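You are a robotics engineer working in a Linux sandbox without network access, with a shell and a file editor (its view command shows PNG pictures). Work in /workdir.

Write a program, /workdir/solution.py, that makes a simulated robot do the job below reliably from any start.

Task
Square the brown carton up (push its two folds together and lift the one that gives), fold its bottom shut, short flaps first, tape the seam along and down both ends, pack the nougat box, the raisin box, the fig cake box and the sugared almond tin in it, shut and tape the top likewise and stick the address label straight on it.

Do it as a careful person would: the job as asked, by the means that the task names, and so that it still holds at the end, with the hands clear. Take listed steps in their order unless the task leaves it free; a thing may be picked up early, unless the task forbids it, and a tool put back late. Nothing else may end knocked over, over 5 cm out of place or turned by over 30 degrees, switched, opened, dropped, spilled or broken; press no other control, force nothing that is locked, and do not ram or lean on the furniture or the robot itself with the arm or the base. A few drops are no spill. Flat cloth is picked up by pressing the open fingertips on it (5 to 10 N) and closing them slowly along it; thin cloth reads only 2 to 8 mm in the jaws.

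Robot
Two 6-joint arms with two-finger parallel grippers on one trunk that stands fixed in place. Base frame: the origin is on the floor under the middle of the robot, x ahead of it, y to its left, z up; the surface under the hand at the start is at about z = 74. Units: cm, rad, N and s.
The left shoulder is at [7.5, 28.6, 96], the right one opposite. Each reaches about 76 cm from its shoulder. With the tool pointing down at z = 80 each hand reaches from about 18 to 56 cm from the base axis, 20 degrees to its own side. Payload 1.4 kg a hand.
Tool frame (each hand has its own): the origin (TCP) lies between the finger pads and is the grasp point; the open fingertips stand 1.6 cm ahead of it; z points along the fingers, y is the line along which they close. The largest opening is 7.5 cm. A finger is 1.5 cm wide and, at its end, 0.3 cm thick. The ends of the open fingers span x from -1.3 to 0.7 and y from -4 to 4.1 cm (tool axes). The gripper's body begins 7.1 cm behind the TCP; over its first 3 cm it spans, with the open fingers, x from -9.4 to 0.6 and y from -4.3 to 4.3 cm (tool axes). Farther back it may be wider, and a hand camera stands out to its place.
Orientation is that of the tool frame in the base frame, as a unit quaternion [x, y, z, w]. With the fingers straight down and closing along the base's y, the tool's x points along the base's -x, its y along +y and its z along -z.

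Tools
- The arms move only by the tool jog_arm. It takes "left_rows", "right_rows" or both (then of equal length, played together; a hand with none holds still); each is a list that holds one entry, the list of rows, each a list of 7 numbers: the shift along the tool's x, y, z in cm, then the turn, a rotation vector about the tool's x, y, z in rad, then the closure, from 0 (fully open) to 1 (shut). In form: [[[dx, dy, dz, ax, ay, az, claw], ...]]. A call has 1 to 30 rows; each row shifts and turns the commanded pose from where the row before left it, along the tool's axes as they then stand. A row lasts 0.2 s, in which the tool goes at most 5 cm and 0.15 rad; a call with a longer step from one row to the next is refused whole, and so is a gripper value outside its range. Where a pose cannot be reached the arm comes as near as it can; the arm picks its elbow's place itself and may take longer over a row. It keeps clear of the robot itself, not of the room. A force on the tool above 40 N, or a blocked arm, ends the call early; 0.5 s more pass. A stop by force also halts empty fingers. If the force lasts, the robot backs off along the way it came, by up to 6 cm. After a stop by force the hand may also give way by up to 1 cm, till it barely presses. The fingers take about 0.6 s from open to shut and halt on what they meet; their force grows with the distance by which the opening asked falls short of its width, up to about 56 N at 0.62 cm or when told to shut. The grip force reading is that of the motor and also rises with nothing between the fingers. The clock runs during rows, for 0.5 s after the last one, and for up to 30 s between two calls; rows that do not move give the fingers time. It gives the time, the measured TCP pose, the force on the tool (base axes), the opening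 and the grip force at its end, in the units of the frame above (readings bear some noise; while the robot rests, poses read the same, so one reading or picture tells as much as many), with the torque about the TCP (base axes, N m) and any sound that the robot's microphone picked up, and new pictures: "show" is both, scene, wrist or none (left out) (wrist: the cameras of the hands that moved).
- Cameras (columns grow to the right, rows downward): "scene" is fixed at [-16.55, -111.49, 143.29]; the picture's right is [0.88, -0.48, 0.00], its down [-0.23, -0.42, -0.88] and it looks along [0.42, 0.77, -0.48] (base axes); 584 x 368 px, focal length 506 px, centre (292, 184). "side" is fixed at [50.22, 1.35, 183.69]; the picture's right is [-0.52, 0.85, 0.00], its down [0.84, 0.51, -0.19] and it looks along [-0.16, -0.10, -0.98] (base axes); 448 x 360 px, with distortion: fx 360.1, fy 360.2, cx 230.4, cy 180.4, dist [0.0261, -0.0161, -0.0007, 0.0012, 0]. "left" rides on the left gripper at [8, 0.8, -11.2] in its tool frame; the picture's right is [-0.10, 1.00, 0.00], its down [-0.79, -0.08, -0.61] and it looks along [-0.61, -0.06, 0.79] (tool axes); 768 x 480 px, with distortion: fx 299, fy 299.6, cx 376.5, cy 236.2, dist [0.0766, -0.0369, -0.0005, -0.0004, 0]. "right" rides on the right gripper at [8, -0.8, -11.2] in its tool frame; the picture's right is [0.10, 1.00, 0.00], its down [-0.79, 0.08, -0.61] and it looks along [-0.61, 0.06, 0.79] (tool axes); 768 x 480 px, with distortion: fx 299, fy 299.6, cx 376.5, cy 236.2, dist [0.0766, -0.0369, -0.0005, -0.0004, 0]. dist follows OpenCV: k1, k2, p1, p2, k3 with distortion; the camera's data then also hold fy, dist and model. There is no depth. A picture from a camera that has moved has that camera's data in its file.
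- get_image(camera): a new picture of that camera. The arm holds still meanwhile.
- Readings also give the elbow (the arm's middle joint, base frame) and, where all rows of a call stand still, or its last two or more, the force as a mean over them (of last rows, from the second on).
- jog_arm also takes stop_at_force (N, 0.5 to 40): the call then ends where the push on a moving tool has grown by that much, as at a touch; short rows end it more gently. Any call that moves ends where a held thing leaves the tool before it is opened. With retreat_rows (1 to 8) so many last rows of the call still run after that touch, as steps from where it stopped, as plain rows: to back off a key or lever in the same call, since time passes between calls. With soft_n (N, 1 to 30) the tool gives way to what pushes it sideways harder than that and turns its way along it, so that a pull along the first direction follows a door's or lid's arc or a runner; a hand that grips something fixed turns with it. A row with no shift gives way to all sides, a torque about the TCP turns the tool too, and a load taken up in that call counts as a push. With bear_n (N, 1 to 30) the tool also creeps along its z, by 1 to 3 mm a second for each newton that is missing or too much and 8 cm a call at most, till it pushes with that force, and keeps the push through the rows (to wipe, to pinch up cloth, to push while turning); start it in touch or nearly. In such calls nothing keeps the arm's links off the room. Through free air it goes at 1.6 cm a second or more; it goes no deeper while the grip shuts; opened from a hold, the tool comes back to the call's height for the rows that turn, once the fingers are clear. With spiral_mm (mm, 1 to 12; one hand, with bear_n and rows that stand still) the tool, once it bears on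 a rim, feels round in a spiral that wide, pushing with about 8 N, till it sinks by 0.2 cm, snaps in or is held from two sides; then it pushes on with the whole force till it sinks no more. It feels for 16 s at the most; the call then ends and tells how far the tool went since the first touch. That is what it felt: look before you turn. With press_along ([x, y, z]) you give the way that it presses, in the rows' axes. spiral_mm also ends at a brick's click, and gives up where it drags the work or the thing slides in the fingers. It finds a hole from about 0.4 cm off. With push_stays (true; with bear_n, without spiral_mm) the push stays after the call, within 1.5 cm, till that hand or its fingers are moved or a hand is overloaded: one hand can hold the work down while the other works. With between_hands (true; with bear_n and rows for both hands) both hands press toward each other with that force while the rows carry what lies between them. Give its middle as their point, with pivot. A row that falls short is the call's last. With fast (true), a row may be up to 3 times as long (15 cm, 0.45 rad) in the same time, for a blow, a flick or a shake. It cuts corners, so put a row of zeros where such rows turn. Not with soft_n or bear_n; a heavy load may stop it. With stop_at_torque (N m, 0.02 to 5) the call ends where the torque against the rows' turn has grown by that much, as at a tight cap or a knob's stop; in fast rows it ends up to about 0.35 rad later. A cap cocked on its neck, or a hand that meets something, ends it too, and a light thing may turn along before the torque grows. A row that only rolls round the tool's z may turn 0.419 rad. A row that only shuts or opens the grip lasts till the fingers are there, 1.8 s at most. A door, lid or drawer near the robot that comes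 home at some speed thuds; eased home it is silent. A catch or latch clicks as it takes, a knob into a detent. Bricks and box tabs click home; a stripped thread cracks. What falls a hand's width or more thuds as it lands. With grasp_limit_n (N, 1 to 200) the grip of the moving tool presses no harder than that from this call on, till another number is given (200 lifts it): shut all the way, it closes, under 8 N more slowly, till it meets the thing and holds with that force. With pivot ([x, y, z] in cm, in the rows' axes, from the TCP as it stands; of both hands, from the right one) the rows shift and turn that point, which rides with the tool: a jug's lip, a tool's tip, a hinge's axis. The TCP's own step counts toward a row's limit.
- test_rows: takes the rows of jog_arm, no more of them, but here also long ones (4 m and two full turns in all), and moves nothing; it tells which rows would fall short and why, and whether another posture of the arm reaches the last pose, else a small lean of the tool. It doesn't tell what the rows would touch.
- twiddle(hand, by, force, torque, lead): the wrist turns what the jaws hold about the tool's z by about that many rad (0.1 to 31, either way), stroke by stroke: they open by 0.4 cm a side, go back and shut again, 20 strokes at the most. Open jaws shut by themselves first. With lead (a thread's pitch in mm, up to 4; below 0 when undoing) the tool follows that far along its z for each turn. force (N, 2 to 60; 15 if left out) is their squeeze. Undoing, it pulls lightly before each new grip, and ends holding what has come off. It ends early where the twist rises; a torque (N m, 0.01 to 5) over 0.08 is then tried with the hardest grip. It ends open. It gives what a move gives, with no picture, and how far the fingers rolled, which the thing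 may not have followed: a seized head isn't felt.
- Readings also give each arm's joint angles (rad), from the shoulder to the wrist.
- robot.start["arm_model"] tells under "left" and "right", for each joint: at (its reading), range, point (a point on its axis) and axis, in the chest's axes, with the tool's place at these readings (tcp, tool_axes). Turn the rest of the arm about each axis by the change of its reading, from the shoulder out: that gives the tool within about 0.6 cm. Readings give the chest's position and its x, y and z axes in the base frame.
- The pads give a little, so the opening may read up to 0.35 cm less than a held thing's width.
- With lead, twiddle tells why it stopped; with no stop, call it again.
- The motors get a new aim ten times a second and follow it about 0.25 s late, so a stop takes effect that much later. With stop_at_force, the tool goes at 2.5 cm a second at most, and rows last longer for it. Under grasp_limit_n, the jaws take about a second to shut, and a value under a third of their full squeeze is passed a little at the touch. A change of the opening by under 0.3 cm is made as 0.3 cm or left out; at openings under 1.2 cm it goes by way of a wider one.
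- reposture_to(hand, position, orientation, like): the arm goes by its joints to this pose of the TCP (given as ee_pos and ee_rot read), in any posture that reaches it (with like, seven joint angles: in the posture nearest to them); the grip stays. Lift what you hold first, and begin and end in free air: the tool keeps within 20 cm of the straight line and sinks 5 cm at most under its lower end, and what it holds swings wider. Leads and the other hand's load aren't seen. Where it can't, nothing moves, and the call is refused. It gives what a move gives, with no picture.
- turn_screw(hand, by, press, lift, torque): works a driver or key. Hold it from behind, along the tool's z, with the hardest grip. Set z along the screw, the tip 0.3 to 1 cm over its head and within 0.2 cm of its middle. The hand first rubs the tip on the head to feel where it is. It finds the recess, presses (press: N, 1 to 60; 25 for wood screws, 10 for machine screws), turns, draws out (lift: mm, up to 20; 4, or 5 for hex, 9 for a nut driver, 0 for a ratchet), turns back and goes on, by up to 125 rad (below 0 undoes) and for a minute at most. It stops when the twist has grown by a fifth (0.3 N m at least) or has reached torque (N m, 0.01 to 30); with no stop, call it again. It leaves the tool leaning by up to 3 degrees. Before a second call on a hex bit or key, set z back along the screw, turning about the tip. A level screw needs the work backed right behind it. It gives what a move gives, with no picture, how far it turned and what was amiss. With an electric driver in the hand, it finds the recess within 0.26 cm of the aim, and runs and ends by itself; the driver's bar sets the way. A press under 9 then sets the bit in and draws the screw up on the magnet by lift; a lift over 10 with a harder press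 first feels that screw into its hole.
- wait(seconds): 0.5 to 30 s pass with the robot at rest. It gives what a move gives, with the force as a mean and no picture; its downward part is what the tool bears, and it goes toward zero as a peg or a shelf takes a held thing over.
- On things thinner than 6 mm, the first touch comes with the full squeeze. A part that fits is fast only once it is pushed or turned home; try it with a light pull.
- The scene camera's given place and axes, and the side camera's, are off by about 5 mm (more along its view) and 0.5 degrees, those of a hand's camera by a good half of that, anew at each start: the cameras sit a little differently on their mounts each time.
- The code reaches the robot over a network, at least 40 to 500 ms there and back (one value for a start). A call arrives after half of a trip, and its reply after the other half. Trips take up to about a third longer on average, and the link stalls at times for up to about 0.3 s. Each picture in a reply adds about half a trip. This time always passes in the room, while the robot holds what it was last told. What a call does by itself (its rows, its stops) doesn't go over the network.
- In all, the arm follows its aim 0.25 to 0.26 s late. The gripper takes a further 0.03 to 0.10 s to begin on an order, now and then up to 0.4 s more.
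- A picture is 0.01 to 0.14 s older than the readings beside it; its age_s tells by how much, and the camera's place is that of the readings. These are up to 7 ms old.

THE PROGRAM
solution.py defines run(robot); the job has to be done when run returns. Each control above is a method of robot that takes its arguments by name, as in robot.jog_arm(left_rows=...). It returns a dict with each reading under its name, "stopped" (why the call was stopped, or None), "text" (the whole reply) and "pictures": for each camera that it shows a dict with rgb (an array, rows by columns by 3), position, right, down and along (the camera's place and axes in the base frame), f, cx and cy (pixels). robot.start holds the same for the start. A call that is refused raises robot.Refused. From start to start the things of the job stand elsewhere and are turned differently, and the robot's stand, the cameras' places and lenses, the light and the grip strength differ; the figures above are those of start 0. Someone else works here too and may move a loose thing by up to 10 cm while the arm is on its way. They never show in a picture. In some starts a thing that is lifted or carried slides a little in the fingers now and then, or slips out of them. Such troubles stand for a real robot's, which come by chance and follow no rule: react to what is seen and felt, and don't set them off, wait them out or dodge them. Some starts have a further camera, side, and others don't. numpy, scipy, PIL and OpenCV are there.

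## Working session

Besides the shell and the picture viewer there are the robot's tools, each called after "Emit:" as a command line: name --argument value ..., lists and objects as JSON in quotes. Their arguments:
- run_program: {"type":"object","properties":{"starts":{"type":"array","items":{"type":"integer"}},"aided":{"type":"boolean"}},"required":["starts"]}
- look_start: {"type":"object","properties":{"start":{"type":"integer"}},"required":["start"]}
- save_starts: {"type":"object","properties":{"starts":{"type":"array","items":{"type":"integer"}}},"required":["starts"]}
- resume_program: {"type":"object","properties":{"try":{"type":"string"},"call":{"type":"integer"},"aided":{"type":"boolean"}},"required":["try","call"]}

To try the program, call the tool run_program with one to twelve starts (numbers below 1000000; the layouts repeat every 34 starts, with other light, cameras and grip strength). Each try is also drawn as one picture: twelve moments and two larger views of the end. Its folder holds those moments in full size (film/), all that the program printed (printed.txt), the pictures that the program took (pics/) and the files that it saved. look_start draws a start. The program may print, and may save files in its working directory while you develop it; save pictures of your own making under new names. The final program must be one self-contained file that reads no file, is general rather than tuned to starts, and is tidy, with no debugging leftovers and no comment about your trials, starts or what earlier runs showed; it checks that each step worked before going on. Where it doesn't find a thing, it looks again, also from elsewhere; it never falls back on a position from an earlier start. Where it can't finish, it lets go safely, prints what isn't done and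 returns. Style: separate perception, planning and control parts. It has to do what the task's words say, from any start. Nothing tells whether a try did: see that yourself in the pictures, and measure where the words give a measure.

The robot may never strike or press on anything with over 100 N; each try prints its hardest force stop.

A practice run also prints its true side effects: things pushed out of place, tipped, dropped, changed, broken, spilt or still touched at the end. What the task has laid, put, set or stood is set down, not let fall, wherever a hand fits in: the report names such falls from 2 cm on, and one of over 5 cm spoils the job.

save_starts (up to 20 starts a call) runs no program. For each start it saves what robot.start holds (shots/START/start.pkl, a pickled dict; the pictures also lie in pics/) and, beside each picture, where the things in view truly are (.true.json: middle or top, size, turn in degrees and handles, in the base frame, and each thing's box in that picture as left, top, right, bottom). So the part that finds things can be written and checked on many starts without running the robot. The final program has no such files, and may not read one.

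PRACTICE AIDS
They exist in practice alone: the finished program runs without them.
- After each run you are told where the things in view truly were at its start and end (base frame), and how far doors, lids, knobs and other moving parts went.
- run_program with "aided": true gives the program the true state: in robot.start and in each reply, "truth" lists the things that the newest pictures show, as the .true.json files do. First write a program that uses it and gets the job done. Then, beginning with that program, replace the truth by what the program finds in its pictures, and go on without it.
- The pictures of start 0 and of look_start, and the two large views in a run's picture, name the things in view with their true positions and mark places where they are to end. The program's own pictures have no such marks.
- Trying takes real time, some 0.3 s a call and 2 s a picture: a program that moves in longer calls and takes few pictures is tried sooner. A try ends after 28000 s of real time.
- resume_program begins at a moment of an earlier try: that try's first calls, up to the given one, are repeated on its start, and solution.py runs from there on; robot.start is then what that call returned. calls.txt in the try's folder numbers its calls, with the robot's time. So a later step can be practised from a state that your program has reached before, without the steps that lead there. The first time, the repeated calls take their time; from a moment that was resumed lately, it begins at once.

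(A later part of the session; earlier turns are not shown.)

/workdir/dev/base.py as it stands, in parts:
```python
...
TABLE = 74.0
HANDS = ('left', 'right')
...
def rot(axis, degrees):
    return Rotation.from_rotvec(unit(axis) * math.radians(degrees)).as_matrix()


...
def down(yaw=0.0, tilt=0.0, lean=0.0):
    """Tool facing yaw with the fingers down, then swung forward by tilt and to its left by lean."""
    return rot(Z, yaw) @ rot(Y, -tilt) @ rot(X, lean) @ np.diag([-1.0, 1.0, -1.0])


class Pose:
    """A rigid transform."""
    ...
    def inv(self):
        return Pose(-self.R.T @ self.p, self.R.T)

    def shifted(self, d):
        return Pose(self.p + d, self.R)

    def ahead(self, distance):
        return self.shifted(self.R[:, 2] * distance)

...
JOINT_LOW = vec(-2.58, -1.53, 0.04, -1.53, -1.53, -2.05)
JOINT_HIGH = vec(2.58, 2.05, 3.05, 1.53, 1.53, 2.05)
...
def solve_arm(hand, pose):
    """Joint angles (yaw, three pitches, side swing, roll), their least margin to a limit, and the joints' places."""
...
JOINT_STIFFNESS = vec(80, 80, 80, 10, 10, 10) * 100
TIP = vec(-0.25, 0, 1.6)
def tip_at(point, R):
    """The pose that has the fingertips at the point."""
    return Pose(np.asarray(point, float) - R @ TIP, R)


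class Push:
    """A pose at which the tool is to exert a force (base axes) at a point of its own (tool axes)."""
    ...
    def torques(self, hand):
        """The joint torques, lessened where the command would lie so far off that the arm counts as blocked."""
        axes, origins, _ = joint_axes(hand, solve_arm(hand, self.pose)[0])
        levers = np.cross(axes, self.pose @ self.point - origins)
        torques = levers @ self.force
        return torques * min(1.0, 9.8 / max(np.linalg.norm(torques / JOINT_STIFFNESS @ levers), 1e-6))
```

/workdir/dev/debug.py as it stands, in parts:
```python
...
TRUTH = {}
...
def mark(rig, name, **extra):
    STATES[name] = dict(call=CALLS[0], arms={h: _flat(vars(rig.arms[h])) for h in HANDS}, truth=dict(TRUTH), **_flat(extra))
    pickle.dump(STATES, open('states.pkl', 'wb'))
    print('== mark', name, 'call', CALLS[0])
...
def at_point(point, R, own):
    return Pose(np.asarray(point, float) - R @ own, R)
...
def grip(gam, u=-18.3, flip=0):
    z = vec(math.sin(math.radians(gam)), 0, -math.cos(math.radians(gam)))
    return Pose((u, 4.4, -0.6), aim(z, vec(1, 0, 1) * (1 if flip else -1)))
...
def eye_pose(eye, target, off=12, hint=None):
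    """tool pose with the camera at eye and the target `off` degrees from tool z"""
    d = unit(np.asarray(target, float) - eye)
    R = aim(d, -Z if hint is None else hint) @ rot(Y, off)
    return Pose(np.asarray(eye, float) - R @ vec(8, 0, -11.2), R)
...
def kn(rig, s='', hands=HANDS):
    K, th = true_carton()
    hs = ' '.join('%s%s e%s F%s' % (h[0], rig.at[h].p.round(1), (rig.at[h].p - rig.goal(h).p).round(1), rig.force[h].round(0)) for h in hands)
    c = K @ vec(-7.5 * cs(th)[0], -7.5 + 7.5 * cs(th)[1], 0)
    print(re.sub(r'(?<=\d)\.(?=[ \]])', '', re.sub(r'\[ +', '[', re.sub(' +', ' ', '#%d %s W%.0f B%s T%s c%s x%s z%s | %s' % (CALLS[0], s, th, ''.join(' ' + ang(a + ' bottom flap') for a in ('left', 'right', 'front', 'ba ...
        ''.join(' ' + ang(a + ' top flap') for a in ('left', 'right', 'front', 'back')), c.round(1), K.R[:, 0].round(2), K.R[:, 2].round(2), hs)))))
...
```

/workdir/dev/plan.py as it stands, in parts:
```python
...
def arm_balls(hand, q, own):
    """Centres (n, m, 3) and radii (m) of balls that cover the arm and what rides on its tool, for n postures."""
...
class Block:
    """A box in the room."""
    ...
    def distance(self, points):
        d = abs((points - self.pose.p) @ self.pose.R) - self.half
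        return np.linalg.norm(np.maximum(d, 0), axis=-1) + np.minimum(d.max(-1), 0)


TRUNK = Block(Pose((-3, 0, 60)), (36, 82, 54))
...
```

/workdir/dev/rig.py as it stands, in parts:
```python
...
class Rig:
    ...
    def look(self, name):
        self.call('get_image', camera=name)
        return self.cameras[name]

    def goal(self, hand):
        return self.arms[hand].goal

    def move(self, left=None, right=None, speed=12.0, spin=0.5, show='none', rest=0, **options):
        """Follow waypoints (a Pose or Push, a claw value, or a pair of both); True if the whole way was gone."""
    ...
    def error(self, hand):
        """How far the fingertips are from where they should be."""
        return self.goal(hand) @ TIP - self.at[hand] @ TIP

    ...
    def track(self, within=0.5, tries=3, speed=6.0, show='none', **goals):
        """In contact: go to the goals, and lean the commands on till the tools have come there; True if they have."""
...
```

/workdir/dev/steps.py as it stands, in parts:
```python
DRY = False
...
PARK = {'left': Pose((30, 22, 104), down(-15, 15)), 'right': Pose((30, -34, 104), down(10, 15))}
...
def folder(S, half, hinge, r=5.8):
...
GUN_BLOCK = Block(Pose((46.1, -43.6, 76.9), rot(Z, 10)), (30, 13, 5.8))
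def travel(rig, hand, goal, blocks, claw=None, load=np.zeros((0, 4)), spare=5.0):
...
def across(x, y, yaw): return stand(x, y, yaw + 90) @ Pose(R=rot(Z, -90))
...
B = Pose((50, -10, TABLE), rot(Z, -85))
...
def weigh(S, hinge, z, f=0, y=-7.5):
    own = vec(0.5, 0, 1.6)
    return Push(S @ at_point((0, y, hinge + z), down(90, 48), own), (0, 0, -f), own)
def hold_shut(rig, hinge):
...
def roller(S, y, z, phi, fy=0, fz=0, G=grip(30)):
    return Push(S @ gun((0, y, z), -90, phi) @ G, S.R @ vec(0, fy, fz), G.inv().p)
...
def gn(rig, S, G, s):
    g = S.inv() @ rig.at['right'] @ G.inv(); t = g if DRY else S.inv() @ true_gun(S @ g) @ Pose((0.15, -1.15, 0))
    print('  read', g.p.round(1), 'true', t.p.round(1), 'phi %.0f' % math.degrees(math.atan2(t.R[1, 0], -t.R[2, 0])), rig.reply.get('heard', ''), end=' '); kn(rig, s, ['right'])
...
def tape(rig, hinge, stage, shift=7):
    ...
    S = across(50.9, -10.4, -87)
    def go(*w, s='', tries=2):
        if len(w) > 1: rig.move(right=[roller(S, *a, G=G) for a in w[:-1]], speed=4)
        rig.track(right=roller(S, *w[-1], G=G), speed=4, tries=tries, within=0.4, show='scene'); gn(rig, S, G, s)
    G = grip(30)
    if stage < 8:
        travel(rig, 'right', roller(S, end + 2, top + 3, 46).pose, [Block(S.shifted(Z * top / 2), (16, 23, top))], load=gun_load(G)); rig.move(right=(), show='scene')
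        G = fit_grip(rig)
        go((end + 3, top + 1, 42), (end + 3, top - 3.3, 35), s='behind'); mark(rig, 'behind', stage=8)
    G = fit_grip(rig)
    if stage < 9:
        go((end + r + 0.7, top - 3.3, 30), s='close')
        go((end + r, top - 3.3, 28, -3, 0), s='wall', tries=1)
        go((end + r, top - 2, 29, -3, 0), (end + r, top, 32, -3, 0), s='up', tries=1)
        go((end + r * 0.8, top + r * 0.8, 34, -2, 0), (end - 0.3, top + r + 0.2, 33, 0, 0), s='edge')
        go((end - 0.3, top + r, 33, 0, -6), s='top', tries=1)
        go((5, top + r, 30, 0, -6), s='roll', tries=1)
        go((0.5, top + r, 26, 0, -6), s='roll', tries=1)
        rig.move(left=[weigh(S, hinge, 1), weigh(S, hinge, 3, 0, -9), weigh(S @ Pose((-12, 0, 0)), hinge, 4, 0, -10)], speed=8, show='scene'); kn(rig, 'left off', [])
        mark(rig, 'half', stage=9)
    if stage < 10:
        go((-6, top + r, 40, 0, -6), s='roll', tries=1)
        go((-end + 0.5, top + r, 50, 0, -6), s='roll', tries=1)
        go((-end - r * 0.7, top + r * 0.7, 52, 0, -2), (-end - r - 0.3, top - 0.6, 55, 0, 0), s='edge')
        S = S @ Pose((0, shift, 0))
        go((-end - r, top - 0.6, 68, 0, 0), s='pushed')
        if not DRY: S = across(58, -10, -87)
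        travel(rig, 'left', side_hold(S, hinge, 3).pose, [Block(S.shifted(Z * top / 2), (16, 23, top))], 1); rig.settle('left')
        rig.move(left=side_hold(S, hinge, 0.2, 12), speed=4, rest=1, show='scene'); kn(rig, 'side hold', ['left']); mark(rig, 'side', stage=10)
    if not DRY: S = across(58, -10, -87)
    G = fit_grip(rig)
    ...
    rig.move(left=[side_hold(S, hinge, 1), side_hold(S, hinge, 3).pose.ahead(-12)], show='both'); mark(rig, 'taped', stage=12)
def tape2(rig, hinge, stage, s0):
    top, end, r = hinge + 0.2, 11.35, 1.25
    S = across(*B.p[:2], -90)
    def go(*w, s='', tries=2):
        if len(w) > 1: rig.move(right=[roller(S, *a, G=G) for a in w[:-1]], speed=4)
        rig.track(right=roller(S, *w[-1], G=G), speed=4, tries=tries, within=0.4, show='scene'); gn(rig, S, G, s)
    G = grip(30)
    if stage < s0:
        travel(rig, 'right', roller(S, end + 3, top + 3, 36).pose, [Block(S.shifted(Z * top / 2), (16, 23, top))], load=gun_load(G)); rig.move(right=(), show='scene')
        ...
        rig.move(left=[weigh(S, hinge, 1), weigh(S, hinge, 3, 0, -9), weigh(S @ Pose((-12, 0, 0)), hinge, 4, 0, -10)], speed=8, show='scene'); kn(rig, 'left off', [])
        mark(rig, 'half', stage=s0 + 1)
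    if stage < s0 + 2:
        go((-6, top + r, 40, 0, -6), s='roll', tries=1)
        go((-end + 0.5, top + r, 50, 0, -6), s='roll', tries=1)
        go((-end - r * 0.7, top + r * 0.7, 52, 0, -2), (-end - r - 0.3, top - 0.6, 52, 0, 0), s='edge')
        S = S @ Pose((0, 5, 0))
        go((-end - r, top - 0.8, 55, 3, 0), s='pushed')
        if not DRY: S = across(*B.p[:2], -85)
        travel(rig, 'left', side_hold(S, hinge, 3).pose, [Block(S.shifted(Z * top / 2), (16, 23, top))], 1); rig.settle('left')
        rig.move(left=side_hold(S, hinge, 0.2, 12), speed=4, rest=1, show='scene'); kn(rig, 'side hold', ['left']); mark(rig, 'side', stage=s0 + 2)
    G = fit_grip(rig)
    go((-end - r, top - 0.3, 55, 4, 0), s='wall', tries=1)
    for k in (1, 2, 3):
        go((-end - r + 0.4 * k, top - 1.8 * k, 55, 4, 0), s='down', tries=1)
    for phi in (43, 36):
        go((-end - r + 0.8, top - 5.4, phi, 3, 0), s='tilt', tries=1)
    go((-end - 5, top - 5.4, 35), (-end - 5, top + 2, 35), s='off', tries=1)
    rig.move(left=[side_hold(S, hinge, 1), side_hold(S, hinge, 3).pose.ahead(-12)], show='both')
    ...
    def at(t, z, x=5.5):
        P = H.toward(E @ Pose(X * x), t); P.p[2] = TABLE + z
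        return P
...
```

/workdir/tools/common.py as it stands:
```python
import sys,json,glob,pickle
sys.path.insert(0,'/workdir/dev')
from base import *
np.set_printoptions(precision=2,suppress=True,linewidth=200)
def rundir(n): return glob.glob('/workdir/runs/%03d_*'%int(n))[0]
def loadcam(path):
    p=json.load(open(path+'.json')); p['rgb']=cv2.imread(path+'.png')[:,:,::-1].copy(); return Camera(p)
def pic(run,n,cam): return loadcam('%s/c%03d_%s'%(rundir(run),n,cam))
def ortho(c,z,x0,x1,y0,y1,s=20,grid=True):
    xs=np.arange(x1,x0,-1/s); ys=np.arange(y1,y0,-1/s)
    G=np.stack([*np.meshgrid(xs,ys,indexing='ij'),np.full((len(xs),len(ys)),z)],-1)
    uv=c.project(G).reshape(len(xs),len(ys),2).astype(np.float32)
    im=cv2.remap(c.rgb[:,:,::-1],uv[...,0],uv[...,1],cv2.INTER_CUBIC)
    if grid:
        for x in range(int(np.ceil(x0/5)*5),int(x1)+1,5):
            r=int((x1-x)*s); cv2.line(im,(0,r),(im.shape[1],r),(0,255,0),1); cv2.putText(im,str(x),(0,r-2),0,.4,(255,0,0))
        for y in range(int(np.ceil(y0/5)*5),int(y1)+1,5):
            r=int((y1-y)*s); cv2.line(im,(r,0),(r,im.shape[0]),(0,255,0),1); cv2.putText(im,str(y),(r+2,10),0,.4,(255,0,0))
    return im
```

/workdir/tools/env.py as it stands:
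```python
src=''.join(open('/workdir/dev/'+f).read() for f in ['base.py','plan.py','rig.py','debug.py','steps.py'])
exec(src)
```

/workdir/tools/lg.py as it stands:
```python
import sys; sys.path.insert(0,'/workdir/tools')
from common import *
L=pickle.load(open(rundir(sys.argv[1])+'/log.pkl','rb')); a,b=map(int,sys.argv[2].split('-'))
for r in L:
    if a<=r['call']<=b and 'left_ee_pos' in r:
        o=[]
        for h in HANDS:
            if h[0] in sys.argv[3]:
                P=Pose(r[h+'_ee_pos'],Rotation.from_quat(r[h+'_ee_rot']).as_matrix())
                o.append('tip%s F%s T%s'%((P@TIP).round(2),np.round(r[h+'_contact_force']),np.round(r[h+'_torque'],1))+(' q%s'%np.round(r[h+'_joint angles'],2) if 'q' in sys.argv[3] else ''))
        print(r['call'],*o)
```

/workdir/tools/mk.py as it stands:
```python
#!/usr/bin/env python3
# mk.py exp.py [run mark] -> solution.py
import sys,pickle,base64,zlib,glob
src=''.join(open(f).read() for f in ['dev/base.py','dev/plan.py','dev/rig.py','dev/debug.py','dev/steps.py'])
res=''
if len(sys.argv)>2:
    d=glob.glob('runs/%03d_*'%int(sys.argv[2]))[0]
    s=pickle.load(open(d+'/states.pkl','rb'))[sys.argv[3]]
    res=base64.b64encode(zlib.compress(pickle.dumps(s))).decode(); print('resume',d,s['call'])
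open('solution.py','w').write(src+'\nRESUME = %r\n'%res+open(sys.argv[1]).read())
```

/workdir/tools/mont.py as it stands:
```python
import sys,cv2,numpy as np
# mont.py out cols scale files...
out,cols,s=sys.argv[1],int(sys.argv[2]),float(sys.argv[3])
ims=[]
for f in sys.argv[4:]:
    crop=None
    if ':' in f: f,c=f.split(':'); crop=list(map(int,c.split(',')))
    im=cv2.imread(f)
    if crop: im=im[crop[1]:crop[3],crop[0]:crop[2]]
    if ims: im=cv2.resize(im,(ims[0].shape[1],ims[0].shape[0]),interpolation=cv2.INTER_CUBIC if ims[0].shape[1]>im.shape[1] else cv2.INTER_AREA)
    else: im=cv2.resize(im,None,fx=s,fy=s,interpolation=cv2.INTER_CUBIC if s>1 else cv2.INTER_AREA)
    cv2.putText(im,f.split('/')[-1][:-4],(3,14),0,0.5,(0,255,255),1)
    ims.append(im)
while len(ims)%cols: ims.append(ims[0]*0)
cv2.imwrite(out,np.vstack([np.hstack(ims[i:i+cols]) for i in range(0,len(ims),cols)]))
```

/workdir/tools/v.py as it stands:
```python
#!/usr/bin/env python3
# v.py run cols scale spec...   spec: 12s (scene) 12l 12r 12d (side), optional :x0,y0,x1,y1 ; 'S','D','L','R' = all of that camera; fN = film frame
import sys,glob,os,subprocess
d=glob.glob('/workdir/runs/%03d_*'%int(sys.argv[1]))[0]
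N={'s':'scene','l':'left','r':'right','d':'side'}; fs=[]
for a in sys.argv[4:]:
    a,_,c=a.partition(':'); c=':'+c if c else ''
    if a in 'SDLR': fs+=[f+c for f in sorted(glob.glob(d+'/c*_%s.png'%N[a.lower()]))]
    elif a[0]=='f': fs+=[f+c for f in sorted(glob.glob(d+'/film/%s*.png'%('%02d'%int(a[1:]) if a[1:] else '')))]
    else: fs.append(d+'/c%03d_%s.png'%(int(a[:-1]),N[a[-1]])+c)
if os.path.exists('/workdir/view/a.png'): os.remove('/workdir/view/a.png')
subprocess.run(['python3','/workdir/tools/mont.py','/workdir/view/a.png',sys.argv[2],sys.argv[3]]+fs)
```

View /workdir/view/a.png

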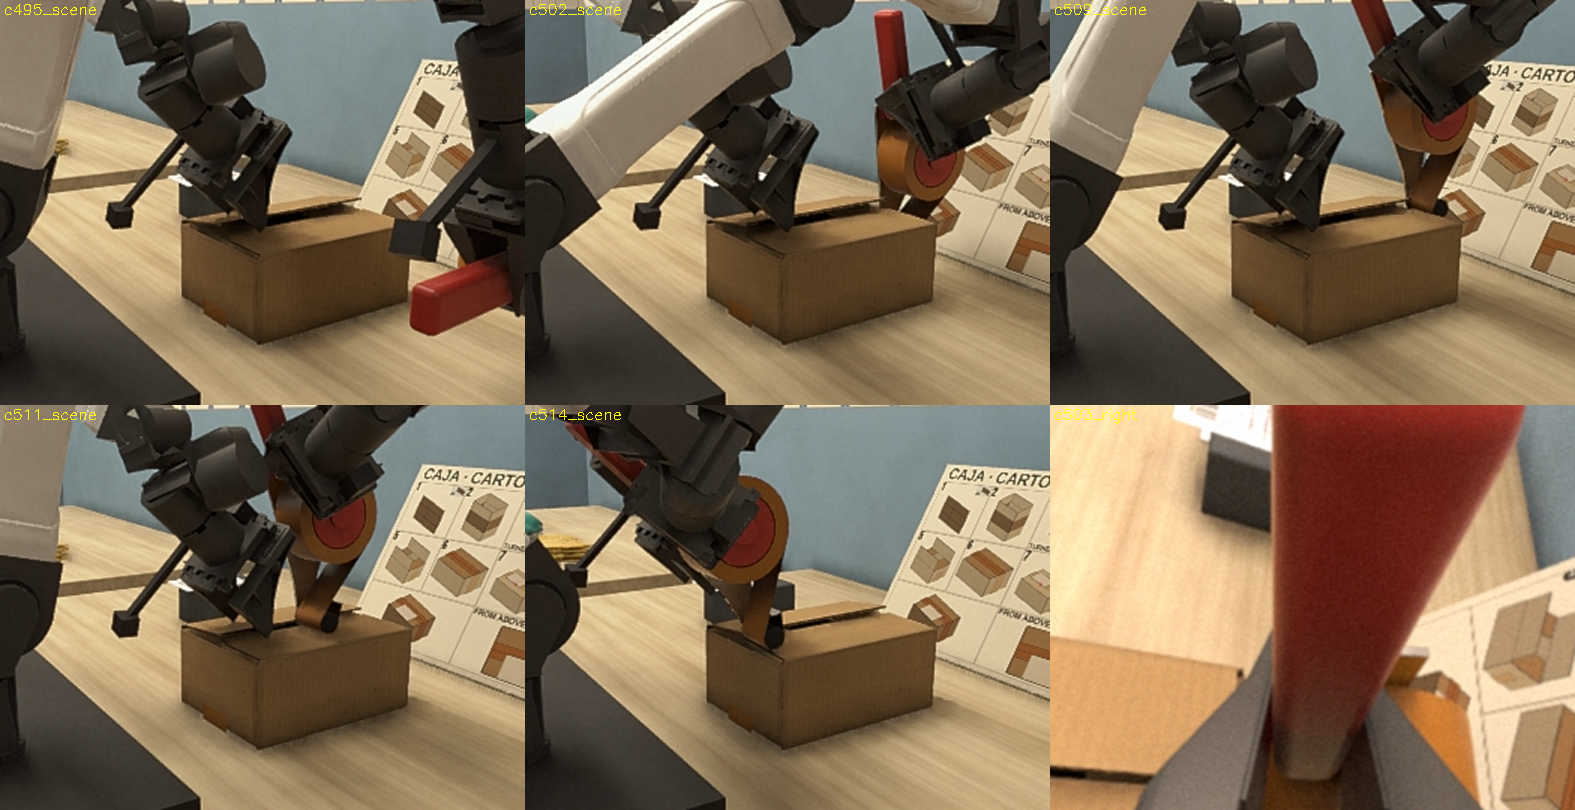

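```bash
cd /workdir; ls runs/091_start42/c49*png | tr '\n' ' '; python3 tools/v.py 91 3 4 491s:250,160,380,250 493s:250,160,380,250 495s:250,160,380,250; python3 tools/lg.py 91 488-495 lq
```

```text
runs/091_start42/c491_scene.png runs/091_start42/c492_scene.png runs/091_start42/c493_scene.png runs/091_start42/c494_scene.png runs/091_start42/c495_scene.png runs/091_start42/c497_scene.png runs/091_start42/c499_scene.png 488 tip[ 40.03 -12.46  91.24] F[-0.  2. -0.] T[-0.  0.  0.] q[1.07 0.77 0.   1.11 0.8  2.3  0.93]
489 tip[ 40.08 -12.42  91.27] F[-0.  0.  1.] T[ 0. -0.  0.] q[1.07 0.77 0.   1.11 0.8  2.3  0.93]
490 tip[ 39.92 -11.79  90.46] F[ 1. -2.  0.] T[-0.  0.  0.] q[1.07 0.77 0.   1.14 0.8  2.3  0.93]
491 tip[ 40.1  -12.29  88.04] F[ 0. -1.  1.] T[-0.  0. -0.] q[1.07 0.77 0.   1.25 0.65 2.3  0.93]
492 tip[ 39.43 -11.34  85.92] F[-2.  1.  7.] T[-0. -0. -0.] q[1.07 0.78 0.   1.3  0.63 2.3  0.93]
493 tip[ 39.73 -11.31  85.84] F[-1.  2.  6.] T[-0. -0.  0.] q[1.07 0.8  0.   1.26 0.67 2.3  0.93]
494 tip[ 39.96 -11.55  85.2 ] F[-1.  1. 13.] T[-0.1 -0.1 -0. ] q[1.07 0.83 0.   1.24 0.67 2.31 0.92]
495 tip[ 40.25 -11.68  85.21] F[-1.  2. 13.] T[-0.1 -0.   0. ] q[1.07 0.84 0.   1.22 0.67 2.32 0.92]
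```

View /workdir/view/a.png

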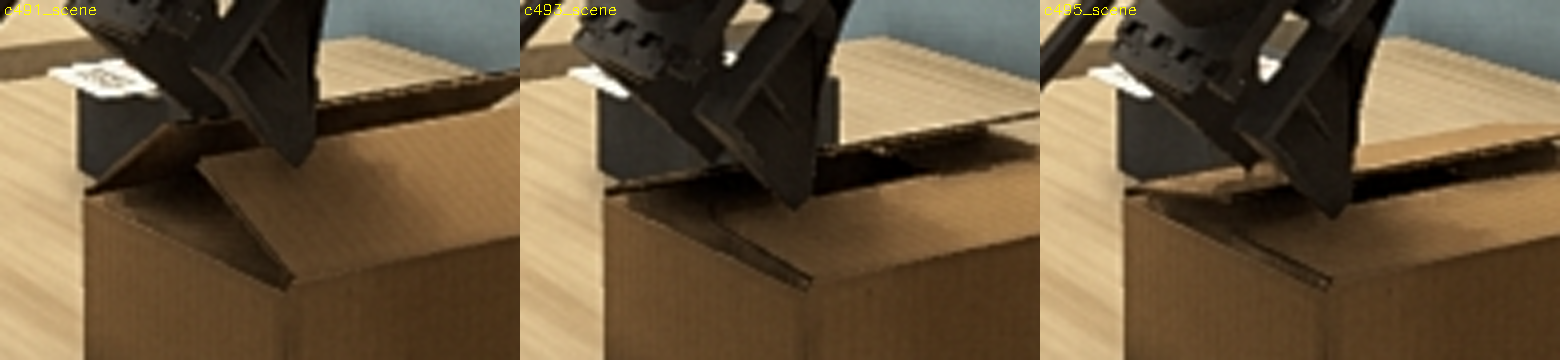

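```bash
cd /workdir; python3 - <<'E'
s=open('dev/rig.py').read()
s=s.replace("return self.goal(hand) @ TIP - self.at[hand] @ TIP","point = getattr(self.arms[hand], 'point', TIP)\n        return self.goal(hand) @ point - self.at[hand] @ point")
open('dev/rig.py','w').write(s)
s=open('dev/steps.py').read()
s=s.replace("return Push(S @ at_point((0, y, hinge + z), down(90, 48), own), (0, 0, -f), own)","return Push(S @ at_point((0, y, hinge + z), rot(Y, -7 * (hinge < 12)) @ down(90, 48), own), (0, 0, -f), own)")
s=s.replace("""    def go(*w, s='', tries=2):
        if len(w) > 1: rig.move(right=[roller(S, *a, G=G) for a in w[:-1]], speed=4)
        rig.track(right=roller(S, *w[-1], G=G), speed=4, tries=tries, within=0.4, show='scene'); gn(rig, S, G, s)
    G = grip(30)
    if stage < s0:""","""    def go(*w, s='', tries=2):
        rig.arms['right'].point = G.inv().p
        if len(w) > 1: rig.move(right=[roller(S, *a, G=G) for a in w[:-1]], speed=4)
        rig.track(right=roller(S, *w[-1], G=G), speed=4, tries=tries, within=0.4, show='scene'); gn(rig, S, G, s)
        rig.arms['right'].point = TIP
    G = grip(30)
    if stage < s0:""")
open('dev/steps.py','w').write(s)
E
python3 tools/mk.py dev/exp.py 91 longs2; python3 tools/dry.py | grep -o -e 'DRY.*' -e 'travel.*' -e 'dry.*' -e '.*Error.*' -e 'no route' | grep -v '_gun:'
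```

```text
resume runs/091_start42 480
dry time 103 s, calls 523
```

Emit:
resume_program --try "091_start42" --call 480 --aided true

```text
start 42: the program ran to its end; ended at 1239 s after 47 calls; force stops 0; side effects: pc carton front top is still touched; pc gun is still touched; picture: runs/092_start42/film.png
truly, at the start (base frame, cm): brown carton middle [44.7, -4.5, 74.2], turned -90.0 degrees; nougat box middle [39.6, 37.1, 75.2], turned -98.0 degrees; brown carton inside top [40.5, -4.5, 81.8], turned -90.0 degrees; raisin box middle [32.9, 23.4, 75.8], turned 22.0 degrees; fig cake box middle [29.1, 12.1, 75.5], turned 95.0 degrees; sugared almond tin middle [50.3, 34.2, 76.9], turned -42.0 degrees; address label middle [55.2, 23.0, 81.5], turned -90.0 degrees; brown carton front bottom flap middle [36.1, -4.5, 74.2], turned to 0.0 degrees (shut 90.0, open 0.0); brown carton left bottom flap middle [36.5, -1.0, 74.8], turned to 0.0 degrees (shut 90.0, open 0.0); brown carton back bottom flap middle [36.1, -19.5, 75.1], turned to 0.0 degrees (shut 90.0, open 0.0); brown carton left wall middle [44.7, -1.0, 74.8], turned to 2.0 degrees (shut 90.0, open 0.0); brown carton right bottom flap middle [36.5, -23.0, 74.4], turned to -0.0 degrees (shut 90.0, open 0.0); brown carton back wall middle [44.7, -19.5, 75.1], turned to 178.0 degrees (shut 90.0, open 0.0); brown carton right wall middle [44.7, -23.0, 74.4], turned to 2.0 degrees (shut 90.0, open 0.0); label feeder middle [57.8, 23.0, 77.7], turned -90.0 degrees; brown carton left top flap middle [52.9, -1.0, 74.8], turned to 0.0 degrees (shut 90.0, open 0.0)
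truly, at the end (base frame, cm): brown carton middle [52.9, -3.9, 79.0], turned 1.0 degrees; nougat box middle [51.4, -15.8, 75.9], turned 0.0 degrees; address label middle [55.2, 23.0, 81.5], turned -90.0 degrees; brown carton front top flap middle [53.0, -7.7, 83.8], turned to 90.3 degrees (shut 90.0, open 0.0); red tape gun middle [32.6, -11.3, 94.3], turned 0.0 degrees; brown carton left top flap middle [45.8, -11.7, 83.4], turned to 89.9 degrees (shut 90.0, open 0.0); brown carton left wall middle [42.0, -11.8, 79.0], turned to 89.4 degrees (shut 90.0, open 0.0); brown carton back top flap middle [53.3, -15.5, 83.8], turned to 90.2 degrees (shut 90.0, open 0.0); brown carton left bottom flap middle [45.8, -11.7, 74.5], turned to 89.7 degrees (shut 90.0, open 0.0); brown carton right top flap middle [60.5, -11.5, 83.4], turned to 89.9 degrees (shut 90.0, open 0.0); brown carton back wall middle [53.4, -19.3, 79.0], turned to 90.6 degrees (shut 90.0, open 0.0); brown carton right wall middle [64.3, -11.4, 79.0], turned to 89.4 degrees (shut 90.0, open 0.0); label feeder middle [57.8, 23.0, 77.7], turned -90.0 degrees; leaflet middle [81.6, -13.0, 87.3], turned -90.0 degrees
truly, parts that move: brown carton front bottom flap turns from 90 (shut) to 0 (open) degrees: 0 at the start, 0 to 90 on the way, 90 at the end; brown carton left bottom flap turns from 90 (shut) to 0 (open) degrees: 0 at the start, 0 to 89.7 on the way, 89.7 at the end; brown carton back bottom flap turns from 90 (shut) to 0 (open) degrees: 0 at the start, 0 to 90 on the way, 90 at the end; brown carton left wall turns from 90 (shut) to 0 (open) degrees: 2 at the start, 2 to 89.4 on the way, 89.4 at the end; brown carton right bottom flap turns from 90 (shut) to 0 (open) degrees: -0 at the start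, -0 to -0 on the way, -0 at the end; brown carton back wall turns from 90 (shut) to 0 (open) degrees: 178 at the start, 90.6 to 178 on the way, 90.6 at the end; brown carton right wall turns from 90 (shut) to 0 (open) degrees: 2 at the start, 2 to 89.4 on the way, 89.4 at the end; brown carton left top flap turns from 90 (shut) to 0 (open) degrees: 0 at the start, 0 to 90 on the way, 89.9 at the end
read [ 1.2 11.7 10.2] true [ 1.3 12.  10.2] phi 32 rip #509 top W89 B 90 90~ 90~ 90 T 90 90 90 90 c[47.1 -11.8 79 ] x[-1 -0.03 0 ] z[-0 0 1] | r[52.8 -11.3 103.5] e[1.2 -0.3 -1.1] F[4 1 -1]
  read [ 0.7  4.5 11.1] true [ 1.1  5.  11.3] phi 29 rip #510 roll W89 B 90 90~ 90~ 90 T 90 90 90 90 c[47.1 -11.8 79 ] x[-1 -0.03 -0 ] z[-0 0 1] | r[46.9 -10.9 104.7] e[0.4 0.3 -0.2] F[2 -2 1]
  read [ 0.2  0.1 11.1] true [ 0.4  0.5 11.2] phi 24 rip #511 roll W89 B 90 90~ 90~ 90 T 90 90 90 90 c[47.1 -11.8 79 ] x[-1 -0.03 -0 ] z[-0 0 1] | r[44 -10.6 105 ] e[0.6 0.7 -0.2] F[2 -1 -0]
#512 left off W89 B 90 90~ 90~ 90 T 90 90 90 90 c[47.1 -11.8 79 ] x[-1 -0.03 -0 ] z[-0 0 1] | 
== mark half call 512
  read [ 0.2 -6.5 11. ] true [ 0.8 -6.1 11.1] phi 38 rip, rip #513 roll W89 B 90 90~ 90~ 90~ T 90 90 90 90 c[47.1 -11.8 79 ] x[-1 -0.03 0 ] z[0 0 1] | r[32.7 -11.3 103.7] e[0.4 0.4 0.1] F[2 0 0]
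  read [  0.1 -11.2  11.1] true [  0.4 -10.8  11. ] phi 49 rip #514 roll W89 B 90 90~ 90~ 90~ T 90 90 90 90 c[47.1 -11.8 79 ] x[-1 -0.03 0 ] z[0 0 1] | r[24.6 -11.7 102 ] e[0.3 0.3 0.2] F[0 -2 3]
  read [ -0.1 -13.1   9.5] true [  0.6 -12.7   9.3] phi 51  #516 edge W89 B 90 90~ 90~ 90~ T 90 90 90 90 c[47.1 -11.8 79 ] x[-1 -0.03 0 ] z[0 0 1] | r[22.2 -11.8 100 ] e[0.4 0.3 0.4] F[0 -0 -4]
  read [  0.4 -10.6  11.3] true [  0.5 -10.5  11. ] phi 60  #518 pushed W89 B 90 90~ 90~ 90~ T 90 90 90 90 c[53.1 -11.6 79 ] x[-1 -0.02 0 ] z[0 -0 1] | r[27.2 -11.8 99.6] e[0.9 0.2 0.9] F[-0 -0 -4]
#522 side hold W89 B 90 90~ 90~ 90~ T 90 90 90 90 c[53.1 -11.6 79 ] x[-1 -0.02 0 ] z[0 -0 1] | l[46.5 -4.7 85.9] e[-0.9 0.6 0.3] F[-6 4 20]
== mark side call 522
  read [  0.9 -10.8  11.2] true [  1.4 -10.8  11.2] phi 63  #523 wall W89 B 90 90~ 90~ 90~ T 90 90 90 90 c[53.1 -11.6 79 ] x[-1 -0.02 0 ] z[0 -0 1] | r[27.2 -11 99 ] e[-0.2 0.2 -0.6] F[-0 0 -5]
  read [  0.1 -10.1  11.2] true [ 0.5 -9.9 11.2] phi 68  #524 down W89 B 90 90~ 90~ 90~ T 90 90 90 90 c[53.1 -11.6 79 ] x[-1 -0.02 0 ] z[0 -0 1] | r[26.9 -10.4 97.7] e[-0.9 0.9 -0.4] F[0 -0 -1]
  read [-0.3 -9.  11. ] true [-0.2 -9.  11.1] phi 75 rip #525 down W89 B 90 90~ 90~ 90~ T 90 90 90 90 c[53.1 -11.6 79 ] x[-1 -0.02 0 ] z[0 -0 1] | r[26.5 -10.4 95.5] e[-1.7 0.8 -0.8] F[-2 -0 2]
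!! #526 right row 1 (row 1: joint 3 at its end (1 is at the shoulder); short by 3.1 cm and 0.0 rad)
#527 abort W89 B 90 90~ 90~ 90~ T 90 90 90 90 c[53.1 -11.6 79 ] x[-1 -0.02 0 ] z[0 -0 1] | l[46.5 -4.7 85.9] e[-0.9 0.6 0.3] F[-5 4 19] r[26.3 -10.4 94.8] e[-1.8 0.8 -1.5] F[1 -1 1]
```

```bash
cd /workdir; cat > tools/tapesearch4.py <<'E'
exec(open('/workdir/tools/env.py').read())
OWN=np.array([[-4.4,0,-10,7.],[8.4,0,-12,2.6]])
def mg(hand,P):
    if isinstance(P,Push):
        q=solve_arm(hand,P.pose)[0]+P.torques(hand)/JOINT_STIFFNESS; m=min(solve_arm(hand,P.pose)[1],(q-JOINT_LOW).min(),(JOINT_HIGH-q).min())
    else: q,m,_=solve_arm(hand,P)
    c,r=arm_balls(hand,q,OWN)
    return min(m,(TRUNK.distance(c[0])-r).min()/10+0.05)
def lg(S,hinge,a,tilt,lead=0):
    H=S@Pose((7.67,-8.9,hinge),rot(Y,-a)); return H@tip_at((0,0,4.3),rot(Y,-lead)@down(90,tilt))
end,r=11.35,1.25
def parts(x,y,yaw,hinge,G,bend=False):
    top=hinge+.2; S=Pose((x,y,TABLE),rot(Z,yaw))
    f=min(mg('right',roller(S,*a,G=G)) for a in ((end+2.5,top-5.5,21),(end+r,top-5.5,20,-3.5),(end+r,top,30),(0.5,top+r,26,0,-6)))
    n=min(mg('right',roller(S,*a,G=G)) for a in ((-end+.5,top+r,45,0,-6),(-end-r,top-.3,52),(-end-r,top-5,52,4),(-end-r,top-5,36,3),(-end-3,top-5,35)))
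    t=75 if hinge>12 else 68
    pinch=min(mg('right',p) for p in (lg(S,hinge,40,t,2),lg(S,hinge,40,t).ahead(-4))+((lg(S,hinge,70,t,2),lg(S,hinge,3,t,2)) if bend else ()))
    H=folder(S@Pose(R=rot(Z,90)),7.67,hinge)
    push=min(mg(h,w[h]) for w in (H(22,0,3,1),H(84,5)) for h in HANDS)
    hold=min(mg('left',weigh(S,18 if 0 else hinge,z,ff)) for z,ff in ((6,0),(0,12)))
    return pinch,push,hold,f,n
for hinge in (17.15,9.95):
  for gam,u in ((30,-18.3),(40,-18.3),(22,-18.3)):
    G=grip(gam,u)
    for bend in (True,False):
        best_=max(((min(p:=parts(x,y,yaw,hinge,G,bend)),x,y,yaw,p) for x in range(41,52,2) for y in range(-17,-4,3) for yaw in range(-96,-73,3)),key=lambda a:a[0])
        print(hinge,gam,u,bend,best_[1:4],np.round(best_[4],2))
E
python3 tools/tapesearch4.py
```

```text
17.15 30 -18.3 True (43, -8, -81) [0.19 0.32 0.31 0.21 0.18]
17.15 30 -18.3 False (41, -8, -78) [0.2  0.23 0.24 0.27 0.23]
17.15 40 -18.3 True (45, -11, -87) [0.2  0.36 0.31 0.22 0.2 ]
17.15 40 -18.3 False (43, -11, -84) [0.22 0.27 0.25 0.3  0.22]
17.15 22 -18.3 True (43, -8, -81) [0.19 0.32 0.31 0.2  0.18]
17.15 22 -18.3 False (43, -11, -84) [0.22 0.27 0.25 0.28 0.2 ]
9.95 30 -18.3 True (51, -8, -90) [0.25 0.56 0.73 0.05 0.06]
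9.95 30 -18.3 False (47, -17, -87) [0.13 0.11 0.27 0.14 0.2 ]
9.95 40 -18.3 True (51, -8, -90) [0.25 0.56 0.73 0.05 0.05]
9.95 40 -18.3 False (47, -17, -87) [0.13 0.11 0.27 0.23 0.1 ]
9.95 22 -18.3 True (51, -14, -93) [0.28 0.43 0.57 0.07 0.07]
9.95 22 -18.3 False (47, -17, -90) [0.14 0.19 0.38 0.19 0.16]
```

```bash
cd /workdir; python3 - <<'E'
s=open('dev/steps.py').read()
a=s.index("        go((-end + 0.5, top + r, 50, 0, -6), s='roll', tries=1)", s.index('def tape2')); b=s.index("        if not DRY: S = across(*B.p[:2], -85)",a)
s=s[:a]+'''        go((-end + 0.5, top + r, 44, 0, -6), s='roll', tries=1)
        go((-end - r * 0.7, top + r * 0.7, 45, 0, -2), (-end - r - 0.3, top, 46, 0, -1), (-end - r - 0.2, top - 1.7, 46, 0, -1), s='edge', tries=3)
        go((-end - r, top - 1.8, 46, 2, -1), (-end - r + 2.5, top - 2.4, 51, 3, -1), s='push', tries=1)
        S = S @ Pose((0, 7, 0))
        go((-end - r, top - 2.4, 55, 3, -1), s='pushed', tries=1)
'''+s[b:]
s=s.replace("""    go((-end - r, top - 0.3, 55, 4, 0), s='wall', tries=1)
    for k in (1, 2, 3):
        go((-end - r + 0.4 * k, top - 1.8 * k, 55, 4, 0), s='down', tries=1)""","""    go((-end - r, top - 2.4, 55, 4, -1), s='wall', tries=1)
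    for k in (2, 3):
        go((-end - r + 0.3 * k, top - 1.8 * k, 55, 4, -1), s='down', tries=1)""")
s=s.replace("""        go((end - 0.3, top + r, 33, 0, -6), s='top', tries=1)
        go((5, top + r, 30, 0, -6), s='roll', tries=1)
        go((0.5, top + r, 26, 0, -6), s='roll', tries=1)
        rig.move(left=[weigh(S, hinge, 1), weigh(S, hinge, 3, 0, -9), weigh(S @ Pose((-12, 0, 0)), hinge, 4, 0, -10)], speed=8, show='scene'); kn(rig, 'left off', [])
        mark(rig, 'half', stage=s0 + 1)""","""        go((end - 1.5, top + r, 33, 0, -4), s='top', tries=1)
        go((5, top + r, 30, 0, -6), s='roll', tries=1)
        go((0.5, top + r, 26, 0, -6), s='roll', tries=1)
        rig.move(left=[weigh(S, hinge, 1), weigh(S, hinge, 3, 0, -9), weigh(S @ Pose((-12, 0, 0)), hinge, 4, 0, -10)], speed=8, show='scene'); kn(rig, 'left off', [])
        mark(rig, 'half', stage=s0 + 1)""")
open('dev/steps.py','w').write(s)
s=open('dev/exp.py').read()
s+='''    if stage < 31:
        S = across(54, -11, -90); hull = [Block(S.shifted(Z * 5.1), (16, 23, 10.2)), GUN_BLOCK]
        travel(rig, 'right', PARK['right'], hull)
        for P in (eye_pose((40, 23, 98), (55, 23, 81.5)), eye_pose((36, 30, 86), (55, 23, 80)), eye_pose((45, 3, 101), (54, -11, 84))):
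            travel(rig, 'left', P, hull, 0); rig.look('left')
        rig.look('right'); rig.look('scene'); print(TRUTH['address label'], TRUTH['label feeder'])
'''
open('dev/exp.py','w').write(s)
E
python3 tools/mk.py dev/exp.py 92 half; python3 tools/dry.py | grep -o -e 'DRY.*' -e 'travel.*' -e 'dry.*' -e '.*Error.*' -e 'no route' | grep -v '_gun:'
```

```text
resume runs/092_start42 512
travel left margin -0.24 [-0.66  1.14  0.24  1.23 -0.18 -0.29] room [5.28 9.37] [19.6 17.2 35.   9.4 29.9 21.4 14.3 17.3]
no route
dry time 59 s, calls 537
```

```bash
cd /workdir; sed -i 's/eye_pose((45, 3, 101), (54, -11, 84))/eye_pose((36, 3, 100), (54, -11, 84))/' dev/exp.py; python3 tools/mk.py dev/exp.py 92 half; python3 tools/dry.py | grep -o -e 'DRY.*' -e 'travel.*' -e 'dry.*' -e '.*Error.*' -e 'no route' | grep -v '_gun:'
```

```text
resume runs/092_start42 512
dry time 62 s, calls 538
```

Emit:
resume_program --try "092_start42" --call 512 --aided true

```text
start 42: the program ran to its end; ended at 1287 s after 37 calls; force stops 0; side effects: none; picture: runs/093_start42/film.png
truly, at the start (base frame, cm): brown carton middle [44.7, -4.5, 74.2], turned -90.0 degrees; nougat box middle [39.6, 37.1, 75.2], turned -98.0 degrees; brown carton inside top [40.5, -4.5, 81.8], turned -90.0 degrees; raisin box middle [32.9, 23.4, 75.8], turned 22.0 degrees; fig cake box middle [29.1, 12.1, 75.5], turned 95.0 degrees; sugared almond tin middle [50.3, 34.2, 76.9], turned -42.0 degrees; address label middle [55.2, 23.0, 81.5], turned -90.0 degrees; brown carton front bottom flap middle [36.1, -4.5, 74.2], turned to 0.0 degrees (shut 90.0, open 0.0); brown carton left bottom flap middle [36.5, -1.0, 74.8], turned to 0.0 degrees (shut 90.0, open 0.0); brown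 carton back bottom flap middle [36.1, -19.5, 75.1], turned to 0.0 degrees (shut 90.0, open 0.0); brown carton left wall middle [44.7, -1.0, 74.8], turned to 2.0 degrees (shut 90.0, open 0.0); brown carton right bottom flap middle [36.5, -23.0, 74.4], turned to -0.0 degrees (shut 90.0, open 0.0); brown carton back wall middle [44.7, -19.5, 75.1], turned to 178.0 degrees (shut 90.0, open 0.0); brown carton right wall middle [44.7, -23.0, 74.4], turned to 2.0 degrees (shut 90.0, open 0.0); label feeder middle [57.8, 23.0, 77.7], turned -90.0 degrees; brown carton left top flap middle [52.9, -1.0, 74.8], turned to 0.0 degrees (shut 90.0, open 0.0)
truly, at the end (base frame, cm): brown carton middle [54.0, -3.9, 79.0], turned 1.0 degrees; address label middle [55.2, 23.0, 81.5], turned -90.0 degrees; brown carton left top flap middle [46.9, -11.7, 83.4], turned to 89.9 degrees (shut 90.0, open 0.0); brown carton front top flap middle [54.1, -7.8, 83.8], turned to 90.2 degrees (shut 90.0, open 0.0); brown carton back top flap middle [54.4, -15.5, 83.8], turned to 90.2 degrees (shut 90.0, open 0.0); brown carton left wall middle [43.1, -11.8, 79.0], turned to 89.4 degrees (shut 90.0, open 0.0); brown carton right top flap middle [61.6, -11.5, 83.4], turned to 89.9 degrees (shut 90.0, open 0.0); brown carton back wall middle [54.4, -19.3, 79.0], turned to 90.6 degrees (shut 90.0, open 0.0); brown carton back bottom flap middle [54.4, -15.5, 74.2], turned to 90.0 degrees (shut 90.0, open 0.0); red tape gun middle [46.4, -42.5, 76.9], turned 9.0 degrees; label feeder middle [57.8, 23.0, 77.7], turned -90.0 degrees; leaflet middle [81.6, -13.0, 87.3], turned -90.0 degrees
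truly, parts that move: brown carton front bottom flap turns from 90 (shut) to 0 (open) degrees: 0 at the start, 0 to 90 on the way, 90 at the end; brown carton left bottom flap turns from 90 (shut) to 0 (open) degrees: 0 at the start, 0 to 0 on the way, 0 at the end; brown carton back bottom flap turns from 90 (shut) to 0 (open) degrees: 0 at the start, 0 to 90 on the way, 90 at the end; brown carton left wall turns from 90 (shut) to 0 (open) degrees: 2 at the start, 2 to 89.4 on the way, 89.4 at the end; brown carton right bottom flap turns from 90 (shut) to 0 (open) degrees: -0 at the start, -0 to -0 on the way, -0 at the end; brown carton back wall turns from 90 (shut) to 0 (open) degrees: 178 at the start, 90.6 to 178 on the way, 90.6 at the end; brown carton right wall turns from 90 (shut) to 0 (open) degrees: 2 at the start, 2 to 2 on the way, 2 at the end; brown carton left top flap turns from 90 (shut) to 0 (open) degrees: 0 at the start, 0 to 90 on the way, 89.9 at the end
2 2]
  read [ -0.1 -12.8   8.3] true [  0.2 -12.9   7.8] phi 42  #518 edge W89 B 90~ 90~ 90 90~ T 90 90 90 90 c[47.1 -11.7 79 ] x[-1 -0.03 0 ] z[0 -0 1] | r[24.6 -11 100.2] e[1.2 0.5 0.6] F[-0 -0 -6]
  read [ 0.2 -8.7  9.1] true [ 0.3 -8.9  8.5] phi 50  #520 push W89 B 90~ 90~ 90 90~ T 90 90 90 90 c[51 -11.6 79 ] x[-1 -0.01 0 ] z[0 -0 1] | r[26.3 -11.1 99.4] e[1.7 0.4 1.5] F[-2 1 -3]
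  read [  0.2 -12.9   7.3] true [ -0.2 -13.1   6.6] phi 53  #521 pushed W89 B 90~ 90~ 90 90 T 90 90 90 90 c[53.8 -11.5 79 ] x[-1 -0.01 -0 ] z[-0 0 1] | r[28.3 -11 96.9] e[0.2 0.3 -0.1] F[-4 1 -4]
#525 side hold W89 B 90~ 90~ 90 90~ T 90 90 90 90 c[53.8 -11.5 79 ] x[-1 -0.01 0 ] z[0 -0 1] | l[47.4 -4.6 85.9] e[-0.8 0.5 0.3] F[-4 2 18]
== mark side call 525
  read [  0.4 -12.7   7.5] true [  0.5 -12.7   7.2] phi 53  #526 wall W89 B 90~ 90~ 90 90~ T 90 90 90 90 c[53.8 -11.5 79 ] x[-1 -0.01 0 ] z[0 -0 1] | r[28.5 -10.4 97.6] e[0.5 0.3 0.1] F[-3 -0 -5]
  read [ -0.  -12.7   5.9] true [  0.  -12.7   5.7] phi 52 rip #527 down W89 B 90~ 90~ 90 90~ T 90 90 90 90 c[53.8 -11.5 79 ] x[-1 -0.01 0 ] z[0 -0 1] | r[28.8 -10.1 96.3] e[0.2 0.6 -0 ] F[-4 0 -4]
  read [ -0.1 -12.6   4. ] true [  0.2 -12.8   3.8] phi 50 snap, rip #528 down W89 B 90~ 90~ 90 90 T 90 90 90 90 c[53.9 -11.5 79 ] x[-1 -0.01 -0 ] z[-0 0 1] | r[29.3 -10.1 94.6] e[0.4 0.7 0.1] F[-4 -0 -2]
  read [ -0.1 -12.7   4.6] true [  0.  -12.7   4.6] phi 39 rip, snap #529 tilt W89 B 90~ 90~ 90 90~ T 90 90 90 90 c[54.2 -11.6 79 ] x[-1 -0.02 -0 ] z[-0 -0 1] | r[32.7 -10.4 97.4] e[0.4 0.4 0.5] F[-6 1 -5]
  read [ -0.7 -13.1   4.9] true [ -0.6 -13.    5.1] phi 30  #530 tilt W89 B 90~ 90~ 90 90 T 90 90 90 90 c[54.2 -11.6 79 ] x[-1 -0.02 0 ] z[0 0 1] | r[35.2 -10.2 98.7] e[0.6 0.4 0.8] F[-8 1 -4]
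  read [  0.2 -15.6  12.5] true [  0.8 -15.2  12.6] phi 34  #532 off W89 B 90~ 90~ 90 90 T 90 90 90 90 c[54.2 -11.6 79 ] x[-1 -0.02 0 ] z[0 0 1] | r[31.5 -10.8 105.9] e[1.1 -0.1 0.5] F[-0 -0 -4]
== mark taped2 call 533
{'name': 'red tape gun', 'centre': [46.4, -42.5, 76.9], 'size': [30.7, 12.5, 5.8], 'yaw': 9.0, 'tilt': 0, 'foot_top_z': [74.0, 79.8], 'handles': [[37.5, -45.8, 76.9]], 't': 1271.6, 'call': 540}
== mark gunback2 call 540
{'name': 'address label', 'centre': [55.2, 23.0, 81.5], 'size': [7.6, 11.4, 0.0], 'yaw': -90.0, 'tilt': 0, 'foot_top_z': [81.4, 81.6], 't': None, 'call': 549} {'name': 'label feeder', 'centre': [57.8, 23.0, 77.7], 'size': [12.0, 11.8, 7.5], 'yaw': -90.0, 'tilt': 0, 'foot_top_z': [74.0, 81.5], 't': None, 'call': 549}
```

```bash
cd /workdir; ls runs/093_start42/c54*png | tr '\n' ' '; python3 tools/v.py 93 2 1.0 543l 545l 547l 549s:100,60,584,368
```

```text
runs/093_start42/c540_right.png runs/093_start42/c540_scene.png runs/093_start42/c543_left.png runs/093_start42/c545_left.png runs/093_start42/c547_left.png runs/093_start42/c548_right.png runs/093_start42/c549_scene.png 
```

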